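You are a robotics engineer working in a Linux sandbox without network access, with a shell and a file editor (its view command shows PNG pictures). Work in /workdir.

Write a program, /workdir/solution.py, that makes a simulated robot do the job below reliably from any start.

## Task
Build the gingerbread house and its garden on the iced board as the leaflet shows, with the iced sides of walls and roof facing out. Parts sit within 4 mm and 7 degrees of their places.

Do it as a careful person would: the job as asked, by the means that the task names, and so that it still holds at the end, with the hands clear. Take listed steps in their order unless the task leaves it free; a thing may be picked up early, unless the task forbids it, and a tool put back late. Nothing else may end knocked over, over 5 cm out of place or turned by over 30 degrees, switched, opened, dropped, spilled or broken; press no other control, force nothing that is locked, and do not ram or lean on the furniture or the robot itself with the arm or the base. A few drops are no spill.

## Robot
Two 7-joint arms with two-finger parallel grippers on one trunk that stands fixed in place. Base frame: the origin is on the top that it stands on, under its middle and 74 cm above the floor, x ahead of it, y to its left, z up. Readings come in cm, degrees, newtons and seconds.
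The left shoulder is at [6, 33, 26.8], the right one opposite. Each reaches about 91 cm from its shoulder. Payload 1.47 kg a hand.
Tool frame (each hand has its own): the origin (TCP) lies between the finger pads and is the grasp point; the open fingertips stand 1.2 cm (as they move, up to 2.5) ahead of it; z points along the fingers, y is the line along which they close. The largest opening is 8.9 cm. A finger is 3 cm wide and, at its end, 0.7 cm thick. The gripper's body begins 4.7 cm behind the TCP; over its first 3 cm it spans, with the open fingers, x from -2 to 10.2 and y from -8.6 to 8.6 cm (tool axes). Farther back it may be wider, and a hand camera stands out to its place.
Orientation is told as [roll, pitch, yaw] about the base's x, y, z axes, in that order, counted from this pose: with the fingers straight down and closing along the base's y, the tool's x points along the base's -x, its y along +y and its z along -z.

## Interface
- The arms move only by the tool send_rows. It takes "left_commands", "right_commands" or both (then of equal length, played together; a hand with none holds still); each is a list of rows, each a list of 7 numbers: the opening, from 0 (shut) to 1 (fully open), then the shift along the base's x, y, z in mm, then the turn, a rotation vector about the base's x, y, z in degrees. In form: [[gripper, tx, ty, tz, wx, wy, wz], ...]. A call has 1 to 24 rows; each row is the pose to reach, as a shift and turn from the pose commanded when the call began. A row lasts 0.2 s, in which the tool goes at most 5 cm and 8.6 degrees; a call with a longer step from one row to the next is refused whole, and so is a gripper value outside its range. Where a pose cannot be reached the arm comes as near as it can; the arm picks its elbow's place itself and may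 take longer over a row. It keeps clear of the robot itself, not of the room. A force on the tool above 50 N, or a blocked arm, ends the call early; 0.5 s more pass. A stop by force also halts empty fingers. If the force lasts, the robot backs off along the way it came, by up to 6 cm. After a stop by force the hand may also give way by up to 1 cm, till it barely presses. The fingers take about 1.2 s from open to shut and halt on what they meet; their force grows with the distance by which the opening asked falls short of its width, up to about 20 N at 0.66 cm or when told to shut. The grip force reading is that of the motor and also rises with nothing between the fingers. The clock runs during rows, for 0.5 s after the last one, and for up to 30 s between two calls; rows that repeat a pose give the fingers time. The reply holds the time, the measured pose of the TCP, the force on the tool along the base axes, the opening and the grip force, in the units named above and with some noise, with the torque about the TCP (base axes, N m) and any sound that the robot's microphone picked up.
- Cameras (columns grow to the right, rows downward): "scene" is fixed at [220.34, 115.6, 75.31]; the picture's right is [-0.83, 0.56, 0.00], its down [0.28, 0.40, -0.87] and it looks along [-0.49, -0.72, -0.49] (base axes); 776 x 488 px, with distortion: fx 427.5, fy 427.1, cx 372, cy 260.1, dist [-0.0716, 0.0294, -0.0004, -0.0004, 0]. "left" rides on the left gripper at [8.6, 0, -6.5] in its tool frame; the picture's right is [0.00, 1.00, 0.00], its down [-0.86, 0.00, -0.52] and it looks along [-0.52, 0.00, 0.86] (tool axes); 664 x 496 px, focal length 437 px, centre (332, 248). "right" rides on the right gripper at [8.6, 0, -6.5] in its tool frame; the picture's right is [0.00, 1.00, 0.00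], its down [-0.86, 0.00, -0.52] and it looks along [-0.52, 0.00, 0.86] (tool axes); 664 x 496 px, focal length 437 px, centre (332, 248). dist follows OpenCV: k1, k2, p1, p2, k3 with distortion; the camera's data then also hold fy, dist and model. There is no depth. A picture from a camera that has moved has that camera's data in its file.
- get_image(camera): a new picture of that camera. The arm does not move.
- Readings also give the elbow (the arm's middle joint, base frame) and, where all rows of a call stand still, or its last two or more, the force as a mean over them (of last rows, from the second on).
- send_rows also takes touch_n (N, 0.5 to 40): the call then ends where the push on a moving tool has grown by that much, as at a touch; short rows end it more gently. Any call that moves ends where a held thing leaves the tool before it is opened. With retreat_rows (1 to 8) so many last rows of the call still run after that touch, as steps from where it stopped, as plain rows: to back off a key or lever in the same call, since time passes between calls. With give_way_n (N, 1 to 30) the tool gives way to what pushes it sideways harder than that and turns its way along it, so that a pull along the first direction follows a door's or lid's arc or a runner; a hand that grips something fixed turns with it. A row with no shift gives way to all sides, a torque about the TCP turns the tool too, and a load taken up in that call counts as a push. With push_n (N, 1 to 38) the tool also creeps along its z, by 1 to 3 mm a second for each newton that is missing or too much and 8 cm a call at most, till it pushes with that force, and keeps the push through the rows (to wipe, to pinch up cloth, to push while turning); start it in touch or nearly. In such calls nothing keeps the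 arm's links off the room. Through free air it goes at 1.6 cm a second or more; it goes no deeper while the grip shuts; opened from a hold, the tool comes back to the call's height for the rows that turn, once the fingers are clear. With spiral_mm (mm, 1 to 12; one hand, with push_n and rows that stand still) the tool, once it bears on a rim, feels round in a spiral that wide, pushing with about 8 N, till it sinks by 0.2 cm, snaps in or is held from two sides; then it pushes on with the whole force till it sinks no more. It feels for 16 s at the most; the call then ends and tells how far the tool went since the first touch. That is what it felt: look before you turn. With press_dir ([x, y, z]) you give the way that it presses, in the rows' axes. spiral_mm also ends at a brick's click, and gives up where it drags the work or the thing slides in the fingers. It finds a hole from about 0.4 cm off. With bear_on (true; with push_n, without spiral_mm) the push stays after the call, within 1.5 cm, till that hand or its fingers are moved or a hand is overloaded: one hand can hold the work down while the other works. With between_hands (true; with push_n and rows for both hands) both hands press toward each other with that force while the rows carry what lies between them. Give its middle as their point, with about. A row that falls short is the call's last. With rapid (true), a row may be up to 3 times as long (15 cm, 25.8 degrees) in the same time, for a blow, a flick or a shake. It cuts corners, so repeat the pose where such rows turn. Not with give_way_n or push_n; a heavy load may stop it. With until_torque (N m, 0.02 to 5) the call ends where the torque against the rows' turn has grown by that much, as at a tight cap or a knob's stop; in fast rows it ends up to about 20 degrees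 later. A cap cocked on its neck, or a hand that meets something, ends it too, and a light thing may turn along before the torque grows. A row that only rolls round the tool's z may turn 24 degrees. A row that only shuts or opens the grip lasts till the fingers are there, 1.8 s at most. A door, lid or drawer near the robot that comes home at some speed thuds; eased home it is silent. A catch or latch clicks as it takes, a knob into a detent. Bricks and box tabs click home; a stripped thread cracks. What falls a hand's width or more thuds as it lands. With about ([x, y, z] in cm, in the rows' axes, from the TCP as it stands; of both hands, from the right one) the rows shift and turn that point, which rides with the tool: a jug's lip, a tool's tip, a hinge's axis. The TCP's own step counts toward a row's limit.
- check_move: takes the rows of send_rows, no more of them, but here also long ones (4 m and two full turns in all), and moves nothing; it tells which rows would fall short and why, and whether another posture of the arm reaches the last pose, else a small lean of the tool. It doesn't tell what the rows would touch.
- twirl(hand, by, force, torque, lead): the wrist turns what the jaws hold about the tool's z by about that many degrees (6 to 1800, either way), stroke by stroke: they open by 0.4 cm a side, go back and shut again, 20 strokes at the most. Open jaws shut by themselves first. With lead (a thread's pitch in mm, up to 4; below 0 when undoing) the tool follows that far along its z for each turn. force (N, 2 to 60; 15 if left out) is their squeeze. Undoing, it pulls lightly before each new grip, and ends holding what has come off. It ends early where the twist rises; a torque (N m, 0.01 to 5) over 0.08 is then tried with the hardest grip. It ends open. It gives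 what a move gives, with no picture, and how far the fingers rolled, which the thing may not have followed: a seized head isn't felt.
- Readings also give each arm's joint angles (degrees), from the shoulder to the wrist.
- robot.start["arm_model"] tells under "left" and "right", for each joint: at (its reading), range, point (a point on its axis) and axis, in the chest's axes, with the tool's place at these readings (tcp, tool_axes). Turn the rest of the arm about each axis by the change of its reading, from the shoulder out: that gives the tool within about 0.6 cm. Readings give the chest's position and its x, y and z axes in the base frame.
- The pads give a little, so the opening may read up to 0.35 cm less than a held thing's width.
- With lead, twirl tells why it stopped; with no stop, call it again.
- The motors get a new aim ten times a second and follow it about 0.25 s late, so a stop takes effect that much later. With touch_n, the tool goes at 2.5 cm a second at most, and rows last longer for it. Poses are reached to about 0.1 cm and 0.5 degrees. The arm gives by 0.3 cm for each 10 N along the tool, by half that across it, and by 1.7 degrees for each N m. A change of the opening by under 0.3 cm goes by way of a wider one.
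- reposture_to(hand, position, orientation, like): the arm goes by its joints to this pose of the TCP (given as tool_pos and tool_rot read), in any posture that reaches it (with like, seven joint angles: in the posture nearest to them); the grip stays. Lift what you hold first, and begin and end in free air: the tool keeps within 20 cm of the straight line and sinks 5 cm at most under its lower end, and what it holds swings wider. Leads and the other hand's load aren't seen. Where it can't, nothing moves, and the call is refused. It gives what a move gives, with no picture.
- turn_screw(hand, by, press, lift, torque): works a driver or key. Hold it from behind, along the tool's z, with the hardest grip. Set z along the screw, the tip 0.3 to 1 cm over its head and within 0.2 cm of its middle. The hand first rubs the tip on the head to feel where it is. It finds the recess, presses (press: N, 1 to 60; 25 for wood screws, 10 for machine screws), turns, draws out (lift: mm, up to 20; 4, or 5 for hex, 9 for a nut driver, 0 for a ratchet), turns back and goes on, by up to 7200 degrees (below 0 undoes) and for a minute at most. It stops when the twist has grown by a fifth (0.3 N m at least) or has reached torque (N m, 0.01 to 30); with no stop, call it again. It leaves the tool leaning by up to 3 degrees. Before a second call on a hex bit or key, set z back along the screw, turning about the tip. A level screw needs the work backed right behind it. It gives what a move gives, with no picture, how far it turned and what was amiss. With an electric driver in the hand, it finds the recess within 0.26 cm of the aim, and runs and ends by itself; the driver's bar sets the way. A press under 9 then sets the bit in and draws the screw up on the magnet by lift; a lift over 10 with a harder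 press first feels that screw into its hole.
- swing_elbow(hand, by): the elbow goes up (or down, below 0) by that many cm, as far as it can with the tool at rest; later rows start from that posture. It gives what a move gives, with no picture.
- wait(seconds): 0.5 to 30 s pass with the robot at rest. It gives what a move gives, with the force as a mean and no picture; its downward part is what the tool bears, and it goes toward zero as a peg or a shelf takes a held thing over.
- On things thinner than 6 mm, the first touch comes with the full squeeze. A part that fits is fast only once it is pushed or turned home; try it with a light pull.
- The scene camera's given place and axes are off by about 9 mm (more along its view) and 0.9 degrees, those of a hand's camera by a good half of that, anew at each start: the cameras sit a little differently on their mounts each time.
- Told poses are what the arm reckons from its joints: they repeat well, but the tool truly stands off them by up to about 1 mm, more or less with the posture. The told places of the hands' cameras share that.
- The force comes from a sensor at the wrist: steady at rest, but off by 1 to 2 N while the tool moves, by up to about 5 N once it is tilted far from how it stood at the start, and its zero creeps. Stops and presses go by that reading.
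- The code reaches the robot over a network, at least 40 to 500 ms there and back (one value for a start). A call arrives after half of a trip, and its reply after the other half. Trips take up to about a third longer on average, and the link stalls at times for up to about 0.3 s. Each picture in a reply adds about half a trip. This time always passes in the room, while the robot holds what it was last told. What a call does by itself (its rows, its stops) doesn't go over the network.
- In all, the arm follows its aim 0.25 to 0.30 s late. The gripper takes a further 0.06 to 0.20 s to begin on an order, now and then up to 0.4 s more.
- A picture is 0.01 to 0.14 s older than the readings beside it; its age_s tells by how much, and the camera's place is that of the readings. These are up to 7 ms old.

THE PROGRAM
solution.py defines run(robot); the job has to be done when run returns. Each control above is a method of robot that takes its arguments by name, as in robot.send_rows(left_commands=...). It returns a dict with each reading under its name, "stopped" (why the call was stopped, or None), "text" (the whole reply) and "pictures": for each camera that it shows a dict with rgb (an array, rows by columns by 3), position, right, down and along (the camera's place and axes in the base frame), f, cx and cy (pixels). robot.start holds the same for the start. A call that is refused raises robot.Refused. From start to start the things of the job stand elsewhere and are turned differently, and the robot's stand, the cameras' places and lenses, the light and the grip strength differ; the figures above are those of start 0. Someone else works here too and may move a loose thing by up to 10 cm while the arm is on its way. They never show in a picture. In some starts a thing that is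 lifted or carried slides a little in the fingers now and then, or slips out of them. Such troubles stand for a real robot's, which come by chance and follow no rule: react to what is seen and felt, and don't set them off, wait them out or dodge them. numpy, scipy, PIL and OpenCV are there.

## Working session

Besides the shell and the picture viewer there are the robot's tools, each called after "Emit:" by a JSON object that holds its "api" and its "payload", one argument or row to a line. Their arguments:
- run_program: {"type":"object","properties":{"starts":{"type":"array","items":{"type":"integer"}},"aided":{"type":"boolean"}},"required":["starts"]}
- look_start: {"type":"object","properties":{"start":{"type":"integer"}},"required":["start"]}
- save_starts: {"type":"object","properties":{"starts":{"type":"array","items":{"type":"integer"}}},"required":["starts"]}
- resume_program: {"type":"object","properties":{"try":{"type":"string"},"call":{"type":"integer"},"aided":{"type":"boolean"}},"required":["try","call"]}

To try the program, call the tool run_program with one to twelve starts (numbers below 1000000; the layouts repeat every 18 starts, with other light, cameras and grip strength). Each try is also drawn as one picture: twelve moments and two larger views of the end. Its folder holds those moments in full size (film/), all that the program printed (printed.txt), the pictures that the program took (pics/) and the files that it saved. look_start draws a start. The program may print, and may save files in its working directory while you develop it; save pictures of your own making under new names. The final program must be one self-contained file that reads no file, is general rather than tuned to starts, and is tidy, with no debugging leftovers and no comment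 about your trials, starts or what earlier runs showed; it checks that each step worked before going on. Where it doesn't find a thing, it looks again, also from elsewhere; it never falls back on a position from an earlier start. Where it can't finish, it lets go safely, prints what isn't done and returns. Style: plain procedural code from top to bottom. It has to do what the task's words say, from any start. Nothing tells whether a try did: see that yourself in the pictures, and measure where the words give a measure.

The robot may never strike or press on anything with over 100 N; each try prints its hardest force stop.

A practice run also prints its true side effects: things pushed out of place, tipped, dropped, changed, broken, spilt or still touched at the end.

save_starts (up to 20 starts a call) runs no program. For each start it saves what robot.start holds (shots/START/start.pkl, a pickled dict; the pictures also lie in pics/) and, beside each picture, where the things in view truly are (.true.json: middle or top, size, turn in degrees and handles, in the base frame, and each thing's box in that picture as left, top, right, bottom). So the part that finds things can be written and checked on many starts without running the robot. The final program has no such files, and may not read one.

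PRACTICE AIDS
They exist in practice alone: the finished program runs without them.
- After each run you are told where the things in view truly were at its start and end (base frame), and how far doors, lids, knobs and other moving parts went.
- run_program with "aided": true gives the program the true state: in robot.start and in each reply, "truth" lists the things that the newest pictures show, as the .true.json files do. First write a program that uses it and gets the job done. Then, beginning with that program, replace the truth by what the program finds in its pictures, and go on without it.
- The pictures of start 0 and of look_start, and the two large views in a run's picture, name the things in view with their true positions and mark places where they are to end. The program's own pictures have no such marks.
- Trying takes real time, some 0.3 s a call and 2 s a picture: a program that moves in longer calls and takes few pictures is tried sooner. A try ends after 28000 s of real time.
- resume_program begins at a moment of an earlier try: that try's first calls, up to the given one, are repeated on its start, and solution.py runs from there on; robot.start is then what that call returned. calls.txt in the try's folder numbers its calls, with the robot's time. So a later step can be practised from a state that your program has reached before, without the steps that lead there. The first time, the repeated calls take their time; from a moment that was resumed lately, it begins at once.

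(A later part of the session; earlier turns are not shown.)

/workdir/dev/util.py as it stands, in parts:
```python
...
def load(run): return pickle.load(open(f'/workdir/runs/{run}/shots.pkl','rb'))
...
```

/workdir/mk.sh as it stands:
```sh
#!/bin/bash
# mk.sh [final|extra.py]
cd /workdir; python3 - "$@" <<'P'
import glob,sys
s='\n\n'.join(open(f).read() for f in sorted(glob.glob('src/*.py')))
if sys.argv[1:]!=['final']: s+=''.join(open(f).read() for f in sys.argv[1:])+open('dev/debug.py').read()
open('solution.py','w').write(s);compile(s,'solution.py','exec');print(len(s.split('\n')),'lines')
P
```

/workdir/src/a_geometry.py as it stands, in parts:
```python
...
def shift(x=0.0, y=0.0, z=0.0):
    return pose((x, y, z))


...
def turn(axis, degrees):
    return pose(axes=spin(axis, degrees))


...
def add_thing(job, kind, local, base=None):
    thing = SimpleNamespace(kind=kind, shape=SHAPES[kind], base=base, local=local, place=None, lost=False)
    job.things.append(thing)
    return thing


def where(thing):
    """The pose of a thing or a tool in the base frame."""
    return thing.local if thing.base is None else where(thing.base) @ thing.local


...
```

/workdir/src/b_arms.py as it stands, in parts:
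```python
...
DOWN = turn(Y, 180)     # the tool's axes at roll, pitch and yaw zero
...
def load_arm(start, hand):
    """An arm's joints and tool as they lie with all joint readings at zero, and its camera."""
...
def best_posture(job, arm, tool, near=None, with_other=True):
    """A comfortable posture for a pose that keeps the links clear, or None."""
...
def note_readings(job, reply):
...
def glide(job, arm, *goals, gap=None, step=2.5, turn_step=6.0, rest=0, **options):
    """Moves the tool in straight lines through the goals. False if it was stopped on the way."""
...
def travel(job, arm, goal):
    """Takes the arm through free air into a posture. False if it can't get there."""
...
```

```bash
cd /workdir && sed -E 's/ +/ /g; s/\[ /[/g' runs/021*/out.txt
```

```text
start cmd [0 0 0] err [0 0 0] [0 0 0] q [0 0 0 0 0 0 0]
w cmd [0 0 0] err [1 1 2] [0 0 0] q [-1 0 0 0 0 0 1]
w cmd [0 0 0] err [1 1 2] [0 0 0] q [-1 0 0 0 0 0 1]
m cmd [0 0 0] err [1 1 1] [0 0 0] q [-1 0 0 0 0 0 1]
m cmd [0 0 0] err [1 1 2] [0 0 0] q [-1 0 0 0 0 0 1]
m cmd [0 0 10] err [1 1 2] [0 0 -1] q [-1 0 0 0 0 0 1]
m cmd [0 0 20] err [1 1 1] [0 0 3] q [-1 0 0 0 0 0 6]
m cmd [0 0 30] err [1 1 1] [0 0 2] q [-1 0 0 0 0 0 6]
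m cmd [0 0 40] err [1 1 1] [0 0 1] q [-1 0 0 0 0 0 6]
m cmd [0 0 50] err [1 1 1] [0 0 0] q [-1 0 0 0 0 0 6]
m cmd [0 0 40] err [1 1 1] [0 0 1] q [-1 0 0 0 0 0 6]
m cmd [0 0 30] err [1 1 1] [0 0 2] q [-1 0 0 0 0 0 6]
m cmd [0 0 20] err [1 1 1] [0 0 3] q [-1 0 0 0 0 0 6]
m cmd [0 0 10] err [1 1 1] [0 0 4] q [-1 0 0 0 0 0 6]
m cmd [0 0 0] err [1 1 1] [0 0 0] q [-1 0 0 0 0 0 1]
m cmd [3 0 0] err [-2 1 1] [0 0 0] q [-1 0 0 0 0 0 1]
m cmd [6 0 0] err [-5 1 1] [0 0 0] q [-1 0 0 0 0 0 1]
m cmd [9 0 0] err [1 1 0] [0 0 0] q [-1 2 0 -2 0 0 1]
m cmd [12 0 0] err [-2 1 1] [0 0 0] q [-1 2 0 -2 0 0 1]
m cmd [15 0 0] err [-5 1 2] [0 0 0] q [-1 2 0 -2 0 0 1]
m cmd [18 0 0] err [3 0 -1] [0 0 0] q [-1 4 0 -4 0 1 1]
m cmd [15 0 0] err [6 0 0] [0 0 0] q [-1 4 0 -4 0 1 1]
m cmd [12 0 0] err [-1 1 2] [0 0 0] q [-1 2 0 -2 0 0 1]
m cmd [9 0 0] err [2 1 1] [0 0 0] q [-1 2 0 -2 0 0 1]
m cmd [6 0 0] err [5 1 1] [0 0 0] q [-1 2 0 -2 0 0 1]
m cmd [3 0 0] err [-1 -1 4] [0 0 0] q [0 0 0 0 0 0 1]
m cmd [0 0 0] err [1 0 2] [0 0 0] q [0 0 0 0 0 0 1]
w cmd [0 0 0] err [1 0 2] [0 0 0] q [0 0 0 0 0 0 1]
w cmd [0 0 0] err [1 -1 2] [0 0 0] q [0 0 0 0 0 0 1]
m cmd [0 -30 0] err [4 1 6] [0 0 0] q [0 3 0 2 0 -4 1]
m cmd [0 -60 0] err [-7 -1 1] [0 0 0] q [0 5 0 6 0 -10 1]
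m cmd [0 -90 0] err [-6 0 8] [0 0 0] q [0 8 0 8 0 -14 1]
m cmd [0 -120 0] err [0 0 3] [0 0 0] q [0 11 0 10 -1 -20 2]
w cmd [0 -120 0] err [1 0 5] [0 0 0] q [0 11 0 9 -1 -20 2]
w cmd [0 -120 0] err [1 0 5] [0 0 0] q [0 11 0 9 -1 -20 2]
w cmd [0 -120 0] err [1 0 5] [0 0 0] q [0 11 0 9 -1 -20 2]
m cmd [0 -120 0] err [1 0 5] [0 0 0] q [0 11 0 9 -1 -20 2]
m cmd [0 -120 0] err [1 0 5] [0 0 0] q [0 11 0 9 -1 -20 2]
m cmd [0 -150 0] err [-2 -2 3] [0 0 0] q [0 15 0 12 -1 -26 2]
m cmd [0 -180 0] err [-3 -2 -2] [0 0 0] q [0 18 0 15 -2 -31 2]
m cmd [0 -210 0] err [-2 0 6] [0 0 0] q [0 20 0 16 -2 -35 3]
```

```bash
cd /workdir && cat > dev/e23.py <<'EOF'


def run(robot):
    job = SimpleNamespace(robot=robot, arms=[load_arm(robot.start, hand) for hand in ("left", "right")], things=[], large={})
    note_readings(job, robot.start); add_thing(job, "trunk", np.eye(4)); out = []
    for arm, T in zip(job.arms, (shift(48, 18, 22) @ turn(Z, 60) @ DOWN, shift(45, -18, 30) @ turn(Z, -20) @ turn(X, 20) @ DOWN)):
        glide(job, arm, shift(z=max(0, 35 - where(arm)[2, 3])) @ where(arm), step=4)
    for arm, T in list(zip(job.arms, (shift(48, 18, 22) @ turn(Z, 60) @ DOWN, shift(45, -18, 30) @ turn(Z, -20) @ turn(X, 20) @ DOWN)))[::-1]:
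        travel(job, arm, best_posture(job, arm, T, arm.posture))
    C = np.zeros(6)
    def mv(d):
        d = np.array(d, float); C[:] += d; r = [[1] + (d * (10, 10, 10, 1, 1, 1)).tolist()] * 2
        R = robot.send_rows(left_commands=r, right_commands=r)
        out.append(np.r_[C, R['left_tool_pos'], R['left_tool_rot'], R['right_tool_pos'], R['right_tool_rot']])
    mv([0] * 6)
    for k, n, s in ((2, 40, -.025), (0, 16, .025), (1, 16, .025), (2, 25, -.1), (3, 10, .15), (4, 10, .15), (2, 12, .3)):
        for _ in range(n): mv(np.eye(6)[k] * s)
    np.save('scan.npy', np.array(out))
EOF
./mk.sh dev/e23.py
```

```text
1796 lines
```

Emit:
{"api": "run_program", "payload": {
  "starts": [9],
  "aided": true
}}

```text
start 9: the program ran to its end; ended at 180 s after 134 calls; force stops 0; side effects: none; picture: runs/022_start9/film.png
truly, at the start (base frame, cm): iced board middle [43.5, 0.4, 0.9], turned 91.0 degrees; gable with doorway middle [44.9, -42.2, 6.2], turned 99.0 degrees; gable with window middle [37.5, -43.4, 6.2], turned 99.0 degrees; red door cookie middle [44.7, 35.4, 3.2], turned 93.0 degrees; chimney cookie middle [43.0, 47.7, 2.1], turned -62.0 degrees; side wall cookie middle [52.8, -40.9, 3.8], turned 99.0 degrees; roof cookie middle [42.7, -28.4, 4.4], turned 99.0 degrees; tree cookie with a foot middle [44.8, 22.4, 3.6], turned 93.0 degrees; tree cookie with a tip middle [38.8, 22.1, 3.8], turned 93.0 degrees; candy cane middle [58.0, 11.9, 0.5], turned 170.0 degrees; side wall cookie middle [50.5, -27.1, 3.8], turned 99.0 degrees; roof cookie middle [35.3, -29.6, 4.4], turned 99.0 degrees; tree cookie with a foot middle [44.5, 28.9, 3.6], turned 93.0 degrees; tree cookie with a tip middle [38.5, 28.6, 3.8], turned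 93.0 degrees; candy cane middle [22.6, 30.1, 0.5], turned -62.0 degrees; gumdrop middle [53.5, 29.3, 3.3], turned 93.0 degrees
truly, at the end (base frame, cm): iced board middle [43.5, 0.4, 0.9], turned 91.0 degrees; gable with doorway middle [44.9, -42.2, 6.2], turned 99.0 degrees; gable with window middle [37.5, -43.4, 6.2], turned 99.0 degrees; red door cookie middle [44.7, 35.4, 3.2], turned 93.0 degrees; chimney cookie middle [43.0, 47.7, 2.1], turned -62.0 degrees; side wall cookie middle [52.8, -40.9, 3.8], turned 99.0 degrees; roof cookie middle [42.7, -28.4, 4.4], turned 99.0 degrees; tree cookie with a foot middle [44.8, 22.4, 3.6], turned 93.0 degrees; tree cookie with a tip middle [38.8, 22.1, 3.8], turned 93.0 degrees; candy cane middle [58.0, 11.9, 0.5], turned 170.0 degrees; side wall cookie middle [50.5, -27.1, 3.8], turned 99.0 degrees; roof cookie middle [35.3, -29.6, 4.4], turned 99.0 degrees; tree cookie with a foot middle [44.5, 28.9, 3.6], turned 93.0 degrees; tree cookie with a tip middle [38.5, 28.6, 3.8], turned 93.0 degrees; candy cane middle [22.6, 30.1, 0.5], turned -62.0 degrees; gumdrop middle [53.5, 29.3, 3.3], turned 93.0 degrees
[134 180s/175 p-1] END
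```

```bash
cd /workdir && python3 -c "
import numpy as np,glob
A=np.load(glob.glob('runs/022*/scan.npy')[0])
print(A[0])
for nm,o,ref in(('L',6,(48,18,22)),('R',12,(45,-18,30))):
  for a,b in((0,41),(41,57),(57,73),(73,98),(98,118),(118,130)):
    print(nm,a,' '.join(','.join(str(int(round(v*100))) for v in r[o:o+3]-ref) for r in A[a:b]))
  print(nm,'rot',' '.join(','.join(str(v) for v in r[o+3:o+6]) for r in A[97:119]))
"
```

```text
[  0.     0.     0.     0.     0.     0.    47.98  18.02  22.02  -0.1
   0.1   60.    45.05 -17.95  29.97  20.1    0.2  -19.8 ]
L 0 -2,2,2 -2,2,2 -2,2,2 -4,3,-9 -3,3,-8 -3,3,-8 -3,3,-8 -3,3,-8 -6,0,-20 -5,0,-19 -5,0,-19 -5,0,-19 -5,0,-19 -5,3,-31 -4,3,-30 -4,3,-30 -4,3,-30 -4,3,-30 -4,2,-41 -3,2,-39 -3,2,-39 -3,2,-39 -3,2,-39 -4,1,-50 -3,1,-49 -3,1,-49 -3,1,-49 -3,1,-49 -5,1,-61 -5,1,-59 -4,1,-59 -4,1,-59 -5,1,-59 -5,1,-59 -5,0,-71 -5,0,-70 -5,0,-70 -5,0,-70 -5,0,-70 -6,1,-81 -6,1,-80
L 41 8,-1,-82 7,-2,-82 7,-2,-82 7,-1,-81 7,-2,-82 16,1,-81 15,1,-81 15,1,-81 15,1,-81 15,1,-81 24,-1,-80 23,-1,-80 23,-2,-80 23,-1,-81 23,-1,-80 36,1,-82
L 57 35,0,-83 35,0,-83 35,12,-83 34,10,-83 35,10,-83 34,10,-83 34,10,-83 35,23,-83 35,21,-82 35,21,-82 35,21,-82 35,21,-82 36,33,-84 36,31,-84 36,32,-84 36,32,-84
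L 73 36,30,-95 36,30,-94 35,28,-106 34,31,-114 38,30,-127 36,30,-135 38,27,-147 35,32,-158 34,30,-168 36,30,-178 36,30,-187 36,29,-198 35,31,-209 36,31,-217 36,30,-229 35,30,-239 35,31,-249 35,30,-259 36,30,-269 36,33,-279 37,33,-289 36,31,-301 37,33,-312 36,33,-322 37,33,-330
L 98 37,33,-329 37,30,-329 37,32,-329 37,32,-329 37,29,-329 37,30,-330 37,30,-330 37,31,-330 37,29,-330 37,30,-330 37,30,-330 39,30,-330 38,30,-330 38,30,-331 27,29,-334 27,29,-334 27,29,-334 27,29,-334 28,29,-335 28,29,-334
L 118 29,30,-302 31,27,-274 33,28,-237 31,25,-209 31,29,-177 33,37,-150 34,37,-120 30,26,-90 27,27,-59 36,30,-31 35,28,-1 37,30,27
L rot -0.1,0.1,60.0 -0.1,0.0,60.0 0.2,-0.4,60.0 0.2,-0.4,60.0 0.2,-0.4,60.0 0.4,-0.8,60.0 0.4,-0.8,60.0 0.4,-0.8,60.0 0.4,-0.8,60.0 0.6,-1.3,60.0 0.6,-1.3,60.0 0.6,-1.3,60.0 1.1,-1.0,60.0 1.1,-1.0,60.0 1.1,-1.0,60.0 1.5,-0.8,60.0 1.5,-0.8,60.0 1.5,-0.8,60.0 1.5,-0.8,60.0 2.0,-0.6,60.0 2.0,-0.6,59.9 2.0,-0.6,59.9
R 0 5,5,-3 5,5,-3 5,5,-3 5,5,-3 5,5,-3 2,1,-13 2,1,-12 2,1,-12 2,1,-12 2,1,-12 2,4,-24 2,4,-23 2,4,-23 2,4,-23 2,4,-23 1,4,-32 1,4,-31 1,4,-31 1,4,-31 1,4,-31 3,5,-45 3,5,-44 3,5,-44 3,5,-44 3,5,-44 2,5,-55 2,5,-54 2,5,-54 2,5,-54 2,5,-54 2,5,-54 1,5,-65 1,5,-64 1,5,-64 1,5,-64 1,5,-64 3,4,-79 3,4,-78 3,4,-78 3,4,-78 3,4,-78
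R 41 3,4,-78 3,4,-78 3,4,-78 8,4,-80 7,4,-81 8,4,-81 18,5,-77 17,5,-76 17,5,-76 17,5,-76 17,5,-76 26,6,-81 25,6,-81 25,6,-81 25,6,-81 25,6,-81
R 57 25,6,-81 25,6,-81 25,6,-81 25,6,-81 38,13,-79 38,12,-79 38,12,-79 38,12,-79 38,12,-79 25,24,-79 26,23,-79 26,23,-79 26,23,-79 26,23,-79 29,32,-80 28,31,-80
R 73 26,33,-94 28,31,-102 29,32,-113 27,34,-124 28,33,-133 27,32,-144 26,33,-153 26,33,-153 29,32,-167 28,32,-176 32,31,-187 32,34,-200 30,33,-209 30,31,-220 30,31,-230 31,32,-241 31,33,-251 32,32,-261 31,33,-273 31,33,-281 28,32,-292 33,32,-303 30,31,-313 32,31,-323 30,31,-335
R 98 30,31,-333 30,31,-333 30,31,-333 30,29,-334 30,29,-334 30,29,-334 30,29,-335 30,29,-335 30,28,-335 30,31,-334 31,30,-334 31,30,-334 33,30,-333 32,30,-335 32,30,-334 32,30,-335 33,30,-335 33,30,-335 33,30,-335 34,29,-336
R 118 31,32,-300 33,31,-272 32,32,-240 31,31,-212 31,32,-180 28,31,-152 27,30,-122 39,31,-89 35,31,-61 33,30,-29 30,30,2 31,29,35
R rot 20.1,0.2,-19.8 20.1,0.2,-19.8 20.1,0.2,-19.8 20.1,0.2,-19.8 20.5,0.3,-19.8 20.5,0.3,-19.8 20.5,0.3,-19.8 21.0,0.5,-19.8 21.0,0.5,-19.8 21.0,0.5,-19.8 21.5,0.7,-19.8 21.5,0.7,-19.8 21.5,0.7,-19.8 21.4,1.1,-19.9 21.3,1.1,-19.8 21.3,1.1,-19.8 21.3,1.1,-19.8 21.2,1.6,-19.8 21.2,1.6,-19.8 21.2,1.6,-19.8 21.0,2.1,-19.9 21.0,2.1,-19.9
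```

```bash
cd /workdir && wc -l src/*.py && cat src/a_geometry.py src/b_arms.py
```

```text
  271 src/a_geometry.py
  323 src/b_arms.py
  420 src/c_vision.py
  228 src/d_finding.py
  146 src/e_planning.py
  179 src/f_handling.py
  112 src/g_job.py
 1679 total
"""Builds the gingerbread house and its garden on the iced board.

Lengths are in cm and angles in degrees; a pose is a 4 x 4 matrix. In its own frame a part
stands upright on the origin, with x along its width and its iced side toward -y. The board
and the racks have x along their length and their front toward -y.
"""
from functools import lru_cache
from itertools import product
from types import SimpleNamespace

import cv2
import numpy as np
from scipy.spatial import ConvexHull
from scipy.spatial.transform import Rotation


# ---------------------------------------------------------------- poses

X, Y, Z = np.eye(3)


def unit(v):
    v = np.asarray(v, float)
    return v / np.maximum(np.linalg.norm(v, axis=-1, keepdims=True), 1e-12)


def pose(place=(0, 0, 0), axes=np.eye(3)):
    result = np.zeros(np.shape(axes)[:-2] + (4, 4))
    result[..., :3, :3], result[..., :3, 3], result[..., 3, 3] = axes, place, 1
    return result


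def shift(x=0.0, y=0.0, z=0.0):
    return pose((x, y, z))


def spin(axis, degrees):
    """Rotation matrices about one or many unit axes by one or many angles."""
    cross = np.cross(np.eye(3), np.asarray(axis, float)[..., None, :])
    angle = np.radians(degrees)[..., None, None]
    return np.eye(3) + np.sin(angle) * cross + (1 - np.cos(angle)) * (cross @ cross)


def turn(axis, degrees):
    return pose(axes=spin(axis, degrees))


def inverse(frame):
    return pose(-frame[:3, :3].T @ frame[:3, 3], frame[:3, :3].T)


def carry(frames, points):
    """The points of a frame (or of each of many frames) in the outer frame."""
    return np.asarray(points) @ np.swapaxes(frames[..., :3, :3], -1, -2) + frames[..., None, :3, 3]


def point_of(frame, point):
    return frame[:3, :3] @ np.asarray(point, float) + frame[:3, 3]


def nudged(frame, change, pivot=(0, 0, 0)):
    """The pose shifted by change[:3] and turned by change[3:] about its own point pivot."""
    axes = Rotation.from_rotvec(np.radians(change[..., 3:])).as_matrix() @ frame[:3, :3]
    return pose(point_of(frame, pivot) + change[..., :3] - axes @ np.asarray(pivot, float), axes)


def difference(start, end, pivot=(0, 0, 0)):
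    """The change with which nudged() leads from start to end."""
    turning = Rotation.from_matrix(end[:3, :3] @ start[:3, :3].T).as_rotvec(degrees=True)
    return np.r_[point_of(end, pivot) - point_of(start, pivot), turning]


def apart(start, end, pivot=(0, 0, 0)):
    """The distance and the angle between two poses."""
    change = difference(start, end, pivot)
    return np.linalg.norm(change[:3]), np.linalg.norm(change[3:])


def close_to(start, end, distance, angle, pivot=(0, 0, 0)):
    return all(np.array(apart(start, end, pivot)) <= (distance, angle))


def angle_about(axis, start, end):
    """The angle about the axis that turns start toward end."""
    sine = (np.cross(start, end) * axis).sum(-1)
    cosine = (start * end).sum(-1) - (start * axis).sum(-1) * (end * axis).sum(-1)
    return np.degrees(np.arctan2(sine, cosine))


# ---------------------------------------------------------------- the kit

COMPASS = unit([way for way in product((-1, 0, 1), repeat=3) if any(way)])


def box(xs, ys, zs):
    return np.array(list(product(xs, ys, zs)), float)


def plate(thickness, *outlines):
    """Convex pieces of a flat part, from their outlines in x and z."""
    return [np.array([(x, y, z) for x, z in outline for y in (-thickness / 2, thickness / 2)])
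            for outline in outlines]


def mirrored(outline):
    return [(-x, z) for x, z in outline]


def whole(half):
    return half + mirrored(half)


def pair(outline):
    return outline, mirrored(outline)


def ring(radius, z=0.0, count=20):
    angles = np.arange(count) * 2 * np.pi / count
    return np.c_[radius * np.cos(angles), radius * np.sin(angles), np.full(count, z)]


def skin(corners, spacing):
    """Points that cover the surface of a convex piece."""
    points = [corners]
    for a, b, c in corners[ConvexHull(corners).simplices]:
        n = int(1.5 * max(np.linalg.norm([a - b, b - c, c - a], axis=1)) / spacing) + 1
        i, j = np.triu_indices(n + 1)
        points.append(a + np.outer(i / n, b - a) + np.outer(1 - j / n, c - a))
    points = np.vstack(points)
    return np.vstack([corners, points[np.unique(np.round(points / spacing), axis=0, return_index=True)[1]]])


def facets(pieces, count=500):
    """Points spread evenly over the outside of the pieces, each with its normal and its colour."""
    triangles, normals, colours = [], [], []
    for piece in pieces:
        hull = ConvexHull(piece.corners)
        triangles += list(piece.corners[hull.simplices])
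        normals += list(hull.equations[:, :3])
        colours += [piece.colour] * len(hull.simplices)
    a, b, c = np.swapaxes(triangles, 0, 1)
    areas = np.cumsum(np.linalg.norm(np.cross(b - a, c - a), axis=1))
    steps = np.arange(count) + 0.5
    k = np.searchsorted(areas, steps / count * areas[-1])
    u, v = np.sqrt(steps * 0.7549 % 1)[:, None], (steps * 0.5698 % 1)[:, None]
    points, normals = a[k] + u * (b[k] - a[k] + v * (c[k] - b[k])), np.array(normals)[k]
    outside = np.all([depth_in(piece, points + 0.03 * normals) < 0 for piece in pieces], axis=0)
    return SimpleNamespace(points=points[outside], normals=normals[outside], colours=np.array(colours)[k][outside])


def depth_in(piece, points):
    """How deep the points lie in a convex piece; below zero outside."""
    return -(points @ piece.bounds[:, :3].T + piece.bounds[:, 3]).max(1)


def shape(**coloured_pieces):
    """A rigid shape made of convex pieces, listed by their colours."""
    pieces = []
    for colour, corner_sets in coloured_pieces.items():
        for corners in corner_sets:
            planes = np.unique(np.round(ConvexHull(corners).equations, 4), axis=0)
            bounds = np.r_[planes, np.c_[COMPASS, -(corners @ COMPASS.T).max(0)]]
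            pieces.append(SimpleNamespace(colour=colour, corners=corners, planes=planes, bounds=bounds))
    corners = np.vstack([piece.corners for piece in pieces])
    low, high = corners.min(0), corners.max(0)
    spacing = max(0.35, (high - low).max() / 28)
    return SimpleNamespace(pieces=pieces, corners=corners, low=low, high=high, middle=(low + high) / 2,
                           skin=np.vstack([skin(piece.corners, spacing) for piece in pieces]), facets=facets(pieces))


def gable(*lower_outlines):
    return plate(0.7, *lower_outlines, whole([(6.2, 5.5), (5.94, 6.22), (0, 11.2)]),
                 *pair([(5.94, 6.22), (6.25, 5.3), (7.05, 6.3), (6.45, 6.83)]))


def cane_pieces():
    radius, bend, height = 0.48, 1.03, 6.6
    rings = [carry(shift(bend, 0, height) @ turn(Y, angle) @ shift(-bend), ring(radius, count=12))
             for angle in np.linspace(0, 192, 9)]
    shaft = np.vstack([ring(radius - 0.12), ring(radius, 0.15), ring(radius, height)])
    return [shaft] + [np.vstack(ends) for ends in zip(rings, rings[1:])]


DECKS = ("board", "house rack", "garden rack")
DECK = 1.8          # height of the board and of the racks
SLOT_FLOOR = 0.6    # height of the bottom of their slots
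PITCH = 40.0        # slope of the roof
LEAFLET_SHEET = shift(z=0.5) @ turn(X, -30)

SHAPES = {
    "trunk": shape(dark=[box((-13, 4.3), (-5, 5), (0, 10)), box((-4, 2), (-2.5, 2.5), (10, 100)),
                         box((-60, -15), (-150, 150), (0, 150))]),   # with the unseen room behind it
    "clutter": shape(dark=[box((-60, -17), (-15, 15), (0, 16))]),   # whatever stands beyond the house rack
    "board": shape(white=[box((-13, 13), (-10, 10), (0, DECK))]),
    "house rack": shape(wood=[box((-14, 14), (-11.5, 11.5), (0, DECK))]),
    "garden rack": shape(wood=[box((-13.5, 13.5), (-11.5, 11.5), (0, DECK))]),
    "leaflet": shape(white=[carry(LEAFLET_SHEET, box((-21.5, 21.5), (-0.5, 1), (-0.5, 30.5))),
                            np.r_[box((-18, 18), (2, 21), (0,)), box((-18, 18), (12,), (20,))]]),
    "back gable": shape(brown=gable(whole([(5, 0), (5, 4.75)]), whole([(5, 4.75), (6.25, 5.3), (6.2, 5.5)]))),
    "front gable": shape(brown=gable(*pair([(1.3, 0), (5, 0), (5, 4.75), (1.3, 4.75)]),
                                     *pair([(1.3, 4.75), (5, 4.75), (6.25, 5.3), (6.2, 5.5), (0.8, 5.5)]))),
    "wall": shape(brown=plate(0.7, whole([(3.4, 0), (3.4, 6.4)]))),
    "roof": shape(brown=plate(0.7, whole([(5.5, 0), (5.5, 7.6)]))),
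    "door": shape(red=plate(0.7, whole([(1.3, 0), (1.3, 4.4), (0.75, 5.2)]))),
    "chimney": shape(brown=plate(2.4, *pair([(0, 1.13), (1.35, 0), (1.8, 0), (1.8, 3.6), (0, 3.6)])),
                     white=plate(2.6, whole([(1.9, 3.6), (1.9, 4.0), (1.8, 4.1)]))),
    "tree foot": shape(green=plate(0.6, whole([(1.2, 0), (1.2, 1.3)]), whole([(2.33, 1.3), (1.45, 3.15)]),
                                   whole([(1.82, 3.15), (1.58, 3.65)]),
                                   *pair([(0.35, 3.65), (1.58, 3.65), (1.07, 4.7), (0.35, 4.7)]),
                                   *pair([(0.35, 4.7), (1.33, 4.7), (0.7, 6.0), (0.38, 6.0)]))),
    "tree tip": shape(green=plate(0.6, *pair([(0.35, 0), (2.35, 0), (1.45, 1.9), (0.35, 1.9)]),
                                  *pair([(0.35, 1.9), (1.82, 1.9), (1.58, 2.4), (0.35, 2.4)]),
                                  whole([(1.58, 2.4), (1.07, 3.42)]), whole([(1.35, 3.42), (0.03, 6.25)]))),
    "cane": shape(candy=cane_pieces()),
}
GUMDROP = np.vstack([ring(0.8), ring(0.9, 0.12), ring(0.9, 2.1), ring(0.75, 2.6), ring(0.42, 2.9)])
SHAPES["purple gumdrop"], SHAPES["orange gumdrop"] = shape(purple=[GUMDROP]), shape(orange=[GUMDROP])

# The board's slots (x, y, length along x, length along y) and round holes (x, y, diameter).
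SLOTS = [(0, 7.75, 10.1, 0.8), (0, -0.55, 10.1, 0.8), (-4.65, 3.6, 0.8, 6.9), (4.65, 3.6, 0.8, 6.9),
         (1.8, -2.7, 0.8, 2.7), (-9.5, -4.4, 2.5, 0.7), (9.5, -4.4, 2.5, 0.7)]
HOLES = [(-10.2, 5.6, 1.03), (10.2, 5.6, 1.03)] + [(x, -7.7, 1.9) for x in (-5.4, -1.8, 1.8, 5.4)]
CUTS = shape(brown=[box((x - w / 2, x + w / 2), (y - d / 2, y + d / 2), (DECK - 0.02, DECK))
                    for x, y, w, d in SLOTS + [(*hole, hole[2]) for hole in HOLES]])

# What each rack is cut to hold, and where.
PACKED = {
    "house rack": [("back gable", -7, 9, SLOT_FLOOR), ("front gable", -7, 1.5, SLOT_FLOOR),
                   ("wall", -7, -6.5, SLOT_FLOOR), ("wall", 7, -6.5, SLOT_FLOOR),
                   ("roof", 7, 1.5, SLOT_FLOOR), ("roof", 7, 9, SLOT_FLOOR)],
    "garden rack": [("door", 3.5, 2, SLOT_FLOOR),
                    ("tree foot", -9.5, 2.5, SLOT_FLOOR), ("tree foot", -3, 2.5, SLOT_FLOOR),
                    ("tree tip", -9.5, 8.5, SLOT_FLOOR), ("tree tip", -3, 8.5, SLOT_FLOOR),
                    ("purple gumdrop", -9, -6.5, DECK), ("orange gumdrop", -3, -6.5, DECK),
                    ("purple gumdrop", 3, -6.5, DECK), ("orange gumdrop", 9, -6.5, DECK)],
}
RACK_HOLES = [(4, 8.5), (9.5, 8.5)]


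def add_thing(job, kind, local, base=None):
    thing = SimpleNamespace(kind=kind, shape=SHAPES[kind], base=base, local=local, place=None, lost=False)
    job.things.append(thing)
    return thing


def where(thing):
    """The pose of a thing or a tool in the base frame."""
    return thing.local if thing.base is None else where(thing.base) @ thing.local


def middle_of(thing):
    return point_of(where(thing), thing.shape.middle)


def note_pose(thing, frame, base):
    """Records where a thing is, and what it moves along with."""
    thing.base, thing.local = base, frame if base is None else inverse(where(base)) @ frame


def in_hand(part):
    return hasattr(part.base, "hand")


def things_on(job, base):
    return [thing for thing in job.things if thing.base is base]


def things_but(job, *left_out):
    return [thing for thing in job.things if all(thing is not other for other in left_out)]


# ---------------------------------------------------------------- the arms

DOWN = turn(Y, 180)     # the tool's axes at roll, pitch and yaw zero
FULL_GAP = 8.88


def load_arm(start, hand):
    """An arm's joints and tool as they lie with all joint readings at zero, and its camera."""
    model = start["arm_model"][hand]
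    chest = pose(start["chest position"], np.transpose(start["chest axes"]))
    frame, axes, points = chest, [], []
    for axis, point, angle in zip(unit(model["axis"]), np.array(model["point"]), model["at"]):
        axes.append(frame[:3, :3] @ axis)
        points.append(point_of(frame, point))
        frame = frame @ pose(point) @ turn(axis, -angle) @ pose(-point)
    tool = pose(model["tcp"], Rotation.from_matrix(np.transpose(model["tool_axes"])).as_matrix())
    return SimpleNamespace(hand=hand, axes=unit(axes), points=np.array(points), zero_tool=frame @ tool,
                           limits=np.array(model["range"]), base=None, bound_for=[], swing=0, asked_gap=FULL_GAP,
                           mount=inverse(chest @ tool) @ told_camera(start["pictures"][hand]), mount_error=np.eye(4))


def told_camera(picture):
    axes = np.transpose([picture["right"], picture["down"], picture["along"]])
    return pose(picture["position"], Rotation.from_matrix(axes).as_matrix())


def link_frames(arm, postures):
    """For many postures: how each of the seven links has moved from zero, and the tool's pose."""
    frames = [np.tile(np.eye(4), (len(postures), 1, 1))]
    for axis, point, angles in zip(arm.axes, arm.points, np.transpose(postures)):
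        joint = frames[0].copy()
        joint[:, :3, :3] = spin(axis, angles)
        joint[:, :3, 3] = point - joint[:, :3, :3] @ point
        frames.append(frames[-1] @ joint)
    return frames[1:] + [frames[-1] @ arm.zero_tool]


def tool_at(arm, posture):
    return link_frames(arm, [posture])[-1][0]


def postures_for(arm, tool):
    """The postures that reach a pose, found in closed form for a sweep of the last joint."""
    axes, (shoulder, elbow, wrist, flange) = arm.axes, arm.points[[0, 3, 5, 6]]
    moved = tool @ inverse(arm.zero_tool)
    q7 = np.arange(-166.0, 167.0, 2.0)
    hand = moved[:3, :3] @ spin(axes[6], -q7)
    reach = point_of(moved, flange) + hand @ (wrist - flange) - shoulder
    upper, fore = elbow - shoulder, wrist - elbow
    cosine = ((reach ** 2).sum(1) - upper @ upper - fore @ fore) / (2 * np.linalg.norm(upper) * np.linalg.norm(fore))
    within = np.abs(cosine) < 0.95
    if not within.any():
        return np.zeros((0, 7))
    q7, hand, reach = q7[within], hand[within], unit(reach[within])
    q4 = angle_about(axes[3], fore, upper) + np.degrees(np.arccos(cosine[within]))
    bent = spin(axes[3], q4)
    span = unit(upper + bent @ fore)
    swing = unit(np.cross(span, reach))
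    aimed = spin(swing, angle_about(swing, span, reach))
    roll_axis, pitch_axis = aimed @ bent @ axes[4], hand @ axes[5]
    along_roll, along_pitch = (roll_axis * reach).sum(1), (pitch_axis * reach).sum(1)
    ratio = -along_roll * along_pitch / np.sqrt(np.maximum((1 - along_roll ** 2) * (1 - along_pitch ** 2), 1e-9))
    found = []
    for side, lean in product((1, -1), (1, -1)):
        swivel = angle_about(reach, roll_axis, pitch_axis) + side * np.degrees(np.arccos(np.clip(ratio, -1, 1)))
        ball = spin(reach, swivel) @ aimed
        q1 = angle_about(axes[0], lean * np.cross(axes[1], axes[2]), ball @ axes[2])
        rest = spin(axes[0], -q1) @ ball
        q2 = angle_about(axes[1], axes[2], rest @ axes[2])
        q3 = angle_about(axes[2], axes[1], spin(axes[1], -q2) @ rest @ axes[1])
        rest = np.swapaxes(ball @ bent, 1, 2) @ hand
        q5 = angle_about(axes[4], axes[5], rest @ axes[5])
        q6 = angle_about(axes[5], axes[6], spin(axes[4], -q5) @ rest @ axes[6])
        found.append(np.c_[q1, q2, q3, q4, q5, q6, q7][np.abs(ratio) < 1])
    found = np.vstack(found)
    return found[((found > arm.limits[:, 0] + 6) & (found < arm.limits[:, 1] - 6)).all(1)]


def awkwardness(arm, postures):
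    """Low for postures with the elbow up and the joints away from their ends."""
    postures = np.atleast_2d(postures)
    elbow_height = carry(link_frames(arm, postures)[2], arm.points[3:4])[:, 0, 2]
    middle, width = np.array([(0, 0, 0, 110, 0, 75, 0), (110, 70, 50, 70, 90, 70, 170)])
    return ((((postures - middle) / width) ** 2).sum(1) + (np.maximum(48 - elbow_height, 0) / 8) ** 2
            + 3 * (postures[:, 0] < arm.swing))


# ---------------------------------------------------------------- room to move

HAND_BODY = [np.r_[box((-2.2, 2.2), (-5.2, 5.2), (-4.7,)), box((-3.6, 3.6), (-4.5, 4.5), (-15,))],
             box((-5.6, -3.2), (-2.2, 2.2), (-11.5, -7.6)), box((7.2, 10.9), (-1.4, 1.4), (-9.6, -6.1)),
             np.r_[box((3,), (-0.6, 0.6), (-12.7, -11.2)), box((8,), (-0.6, 0.6), (-9.5, -8))]]


def fingertip(gap):
    """How far the fingertips stand ahead of the TCP; the fingers swing on links."""
    return np.sqrt(5.47 ** 2 - (gap / 2 - 0.94) ** 2) - 2.97


def finger_pieces(gap):
    tip, half = fingertip(gap), gap / 2
    one = [box((-1.5, 1.5), (half, half + 0.7), (tip - 3.75, tip)),
           box((-0.9, 0.9), (half + 0.7, half + 1.35), (tip - 5, tip - 0.8)),
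           np.r_[box((-1.4, 1.4), (half + 0.2, half + 1.5), (tip - 3.9,)), box((-1.4, 1.4), (1.3, 2.7), (-4.7,))],
           np.r_[box((-0.7, 0.7), (half + 1.4,), (tip - 3.9, tip - 5)),
                 box((-0.7, 0.7), (5.45 + 0.37 * gap,), (-3.4 - 0.3 * gap, -5 - 0.3 * gap))]]
    return one + [piece * (1, -1, 1) for piece in one]


@lru_cache(maxsize=None)
def hand_balls(gap):
    """The gripper with its camera as balls in the tool frame: x, y, z, radius."""
    fingers = np.vstack([skin(piece, 0.55) for piece in finger_pieces(gap)])
    body = np.vstack([skin(piece, 1.0) for piece in HAND_BODY])
    return np.r_[np.c_[fingers, np.zeros(len(fingers))], np.c_[body, np.full(len(body), 0.3)]]


def carry_balls(frames, balls):
    centres = carry(np.asarray(frames), balls[:, :3]).reshape(-1, 3)
    return np.c_[centres, np.resize(balls[:, 3], len(centres))]


def chain(start, end, radius):
    return np.c_[np.linspace(start, end, 6), np.full(6, radius)]


def link_balls(arm, postures):
    """Balls round the column, the upper arm, the forearm and the wrist, with the motors at their sides."""
    frames = link_frames(arm, postures)
    shoulder, elbow, wrist, flange = arm.points[[0, 3, 5, 6]]
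    outward = np.sign(shoulder[1]) * Y
    return [chain(shoulder * (1, 1, 0), shoulder, 6.5),
            np.r_[carry_balls(frames[1], chain(shoulder, shoulder - 4 * outward + 10 * Z, 5)),
                  carry_balls(frames[2], np.r_[chain(shoulder + 10 * Z, elbow, 5), chain(elbow, elbow + 7 * outward, 5)])],
            carry_balls(frames[3], chain(wrist - 25 * Z, wrist, 5)),
            carry_balls(frames[5], np.r_[chain(wrist - 4 * Y, wrist + 4 * Y, 5.5), chain(flange - 11 * Z, flange, 5)])]


def free_swing(job, arm):
    """How far outward the first joint can turn before the motor inside the shoulder comes near anything."""
    shoulder = arm.points[0]
    for angle in range(20, -180, -5):
        motor = shoulder + spin(arm.axes[0], angle) @ (-7.5 * np.sign(shoulder[1]) * Y)
        if clearance(np.r_[motor, 5][None], job.things) < 0.5:
            break
    return angle + 10


def clearance(balls, things, table=True, enough=3.0):
    """The least distance of the balls from the things and the table, up to what is enough."""
    least = min(enough, (balls[:, 2] - balls[:, 3]).min()) if table else enough
    for thing in things:
        frame = where(thing)
        near = balls[balls[:, 2] - balls[:, 3] < carry(frame, thing.shape.corners)[:, 2].max() + least]
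        local = carry(inverse(frame), near[:, :3])
        inside = np.maximum(thing.shape.low - local, local - thing.shape.high).max(1) - near[:, 3] < least
        if inside.any():
            for piece in thing.shape.pieces:
                least = min(least, (-depth_in(piece, local[inside]) - near[inside, 3]).min())
    return least


def ball_gap(some, others):
    squares = (some[:, :3] ** 2).sum(1)[:, None] + (others[:, :3] ** 2).sum(1) - 2 * some[:, :3] @ others[:, :3].T
    return (np.sqrt(np.maximum(squares, 0)) - some[:, 3:] - others[:, 3]).min()


def part_balls(part, frame):
    return np.c_[carry(frame, part.shape.skin), np.zeros(len(part.shape.skin))]


def other_arm(job, arm):
    return job.arms[arm is job.arms[0]]


def arm_clearance(job, arm, postures, with_other=True):
    """The room that the links have toward the things, and that the hand has toward the robot."""
    column, upper, fore, wrist = link_balls(arm, postures)
    coarse = hand_balls(FULL_GAP)[::25] + (0, 0, 0, 1)
    hand = carry_balls(link_frames(arm, postures)[-1], coarse)
    other = other_arm(job, arm)
    claimed = [other.posture] + other.bound_for
    others = link_balls(other, claimed) + [carry_balls(link_frames(other, claimed)[-1], coarse)]
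    others = np.vstack(others) if with_other else others[0]
    return min(clearance(np.r_[upper, fore, wrist], things_but(job, *things_on(job, arm))),
               ball_gap(np.r_[hand, wrist], column), ball_gap(np.r_[hand, wrist, fore], others) - 2)


def moving_clearance(job, arm, postures):
    """The room that the arm, its hand and its load have in these postures."""
    held = things_on(job, arm)
    balls = np.vstack([hand_balls(round(arm.gap, 1))[::3]] + [part_balls(part, part.local)[::3] for part in held])
    return min(clearance(carry_balls(link_frames(arm, postures)[-1], balls), things_but(job, *held)),
               arm_clearance(job, arm, postures))


def best_posture(job, arm, tool, near=None, with_other=True):
    """A comfortable posture for a pose that keeps the links clear, or None."""
    postures = postures_for(arm, tool)
    if not len(postures):
        return None
    cost = awkwardness(arm, postures)
    usable = cost < 9
    if near is not None:
        cost = cost + (((postures - near) / 150) ** 2).sum(1)
    for posture in postures[usable][np.argsort(cost[usable])][:40:5]:
        if arm_clearance(job, arm, [posture], with_other) > 1.0:
            return posture
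    return None


def joint_path(start, end):
    return np.linspace(start, end, int(np.abs((end - start) * (1, 1, 1, 1, 0.6, 0.6, 0.3)).max() / 1.5) + 2)


def raised(job, arm, posture, height):
    """A like posture with the tool at least that high, drawn in as far as it has to be."""
    tool = tool_at(arm, posture)
    tool[2, 3] = max(tool[2, 3], height)
    inward = unit((arm.points[0] - tool[:3, 3]) * (1, 1, 0))
    for drawn_in in (0, 4, 8, 14, -6):
        postures = postures_for(arm, pose(inward * drawn_in) @ tool)
        if len(postures):
            nearest = postures[np.argmin(((postures - posture) ** 2).sum(1))]
            if np.abs(nearest - posture).max() < 70:
                return nearest
    return posture


def plan_route(job, arm, goal):
    """Postures that lead to the goal with the joints turning evenly between them, or None."""
    start, known = arm.posture, {}
    at_ends = [moving_clearance(job, arm, [end]) - 0.3 for end in (start, goal)]

    def leg_is_clear(a, b):
        key = a.tobytes() + b.tobytes()
        if key not in known:
            needed = min([1.5] + [room for room, end in zip(at_ends, (start, goal)) if a is end or b is end])
            known[key] = moving_clearance(job, arm, joint_path(a, b)) > needed
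        return known[key]

    if leg_is_clear(start, goal):
        return [goal]
    for height in (22, 29, 36, 44):
        first, middle, last = (raised(job, arm, q, height) for q in (start, (start + goal) / 2, goal))
        for via in ([middle], [first], [last], [first, last], [first, middle, last]):
            if all(leg_is_clear(a, b) for a, b in zip([start] + via, via + [goal])):
                return via + [goal]
    first, last = (raised(job, arm, end, 29) for end in (start, goal))
    before, after = [first] * bool(leg_is_clear(start, first)), [last] * bool(leg_is_clear(last, goal))
    random = np.random.default_rng(0)
    for spread in np.linspace(3, 25, 40):
        aside = start + (goal - start) * np.round(random.uniform(size=7) * 2) / 2 + random.normal(size=7) * spread
        via = before + [np.clip(aside, arm.limits[:, 0] + 8, arm.limits[:, 1] - 8)] + after
        if all(leg_is_clear(a, b) for a, b in zip([start] + via, via + [goal])):
            return via + [goal]
    return None


# ---------------------------------------------------------------- moving

def note_readings(job, reply):
    for arm in job.arms:
        angles = Rotation.from_euler("xyz", reply[arm.hand + "_tool_rot"], degrees=True)
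        arm.local = pose(reply[arm.hand + "_tool_pos"], angles.as_matrix()) @ DOWN
        arm.posture = np.array(reply[arm.hand + "_joint angles"], float)
        arm.gap = reply[arm.hand + "_finger_gap"]
        arm.squeeze = reply[arm.hand + "_grasp_force"]
    return not reply["stopped"]


def glide(job, arm, *goals, gap=None, step=2.5, turn_step=6.0, rest=0, **options):
    """Moves the tool in straight lines through the goals. False if it was stopped on the way."""
    arm.asked_gap = arm.asked_gap if gap is None else gap
    tools = [where(arm)]
    for goal in goals:
        start = tools[-1]
        count = int(max(np.array(apart(start, goal)) / (step, turn_step))) + 1
        tools += [nudged(start, difference(start, goal) * k / count) for k in range(1, count + 1)]
    tools = tools[1:] + tools[-1:] * rest
    for first in range(0, len(tools), 24):
        if not close_to(where(arm), tools[first], 4.9, 8.5):
            return False
        opening = float(np.clip(arm.asked_gap / FULL_GAP, 0, 1))
        rows = [[opening] + (difference(where(arm), tool) * (10, 10, 10, 1, 1, 1)).tolist()
                for tool in tools[first:first + 24]]
        if not note_readings(job, job.robot.send_rows(**{arm.hand + "_commands": rows}, **options)):
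            return False
    return True


def set_gap(job, arm, gap):
    glide(job, arm, gap=gap, rest=1)


def travel(job, arm, goal):
    """Takes the arm through free air into a posture. False if it can't get there."""
    route = plan_route(job, arm, goal)
    for posture in route or []:
        tool = tool_at(arm, posture)
        angles = Rotation.from_matrix((tool @ DOWN)[:3, :3]).as_euler("xyz", degrees=True)
        try:
            note_readings(job, job.robot.reposture_to(hand=arm.hand, position=tool[:3, 3].tolist(),
                                                      orientation=angles.tolist(), like=posture.tolist()))
        except job.robot.Refused:
            glide(job, arm, *link_frames(arm, joint_path(arm.posture, posture)[:0:-2][::-1])[-1], step=4)
        if not close_to(where(arm), tool, 1.0, 4.0):
            return False
    return route is not None


def park(job, arm):
    """Puts an arm high up in front of its own shoulder, out of the other's way."""
    side = np.sign(arm.points[0, 1])
    spot = arm.points[0] + (24, side * 19, 12)
    if np.linalg.norm(where(arm)[:3, 3] - spot) < 3:
        return
    for yaw in (-90, 0, 90, 180):
        posture = best_posture(job, arm, pose(spot) @ turn(Z, side * yaw) @ DOWN, arm.posture)
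        if posture is not None and travel(job, arm, posture):
            return
```

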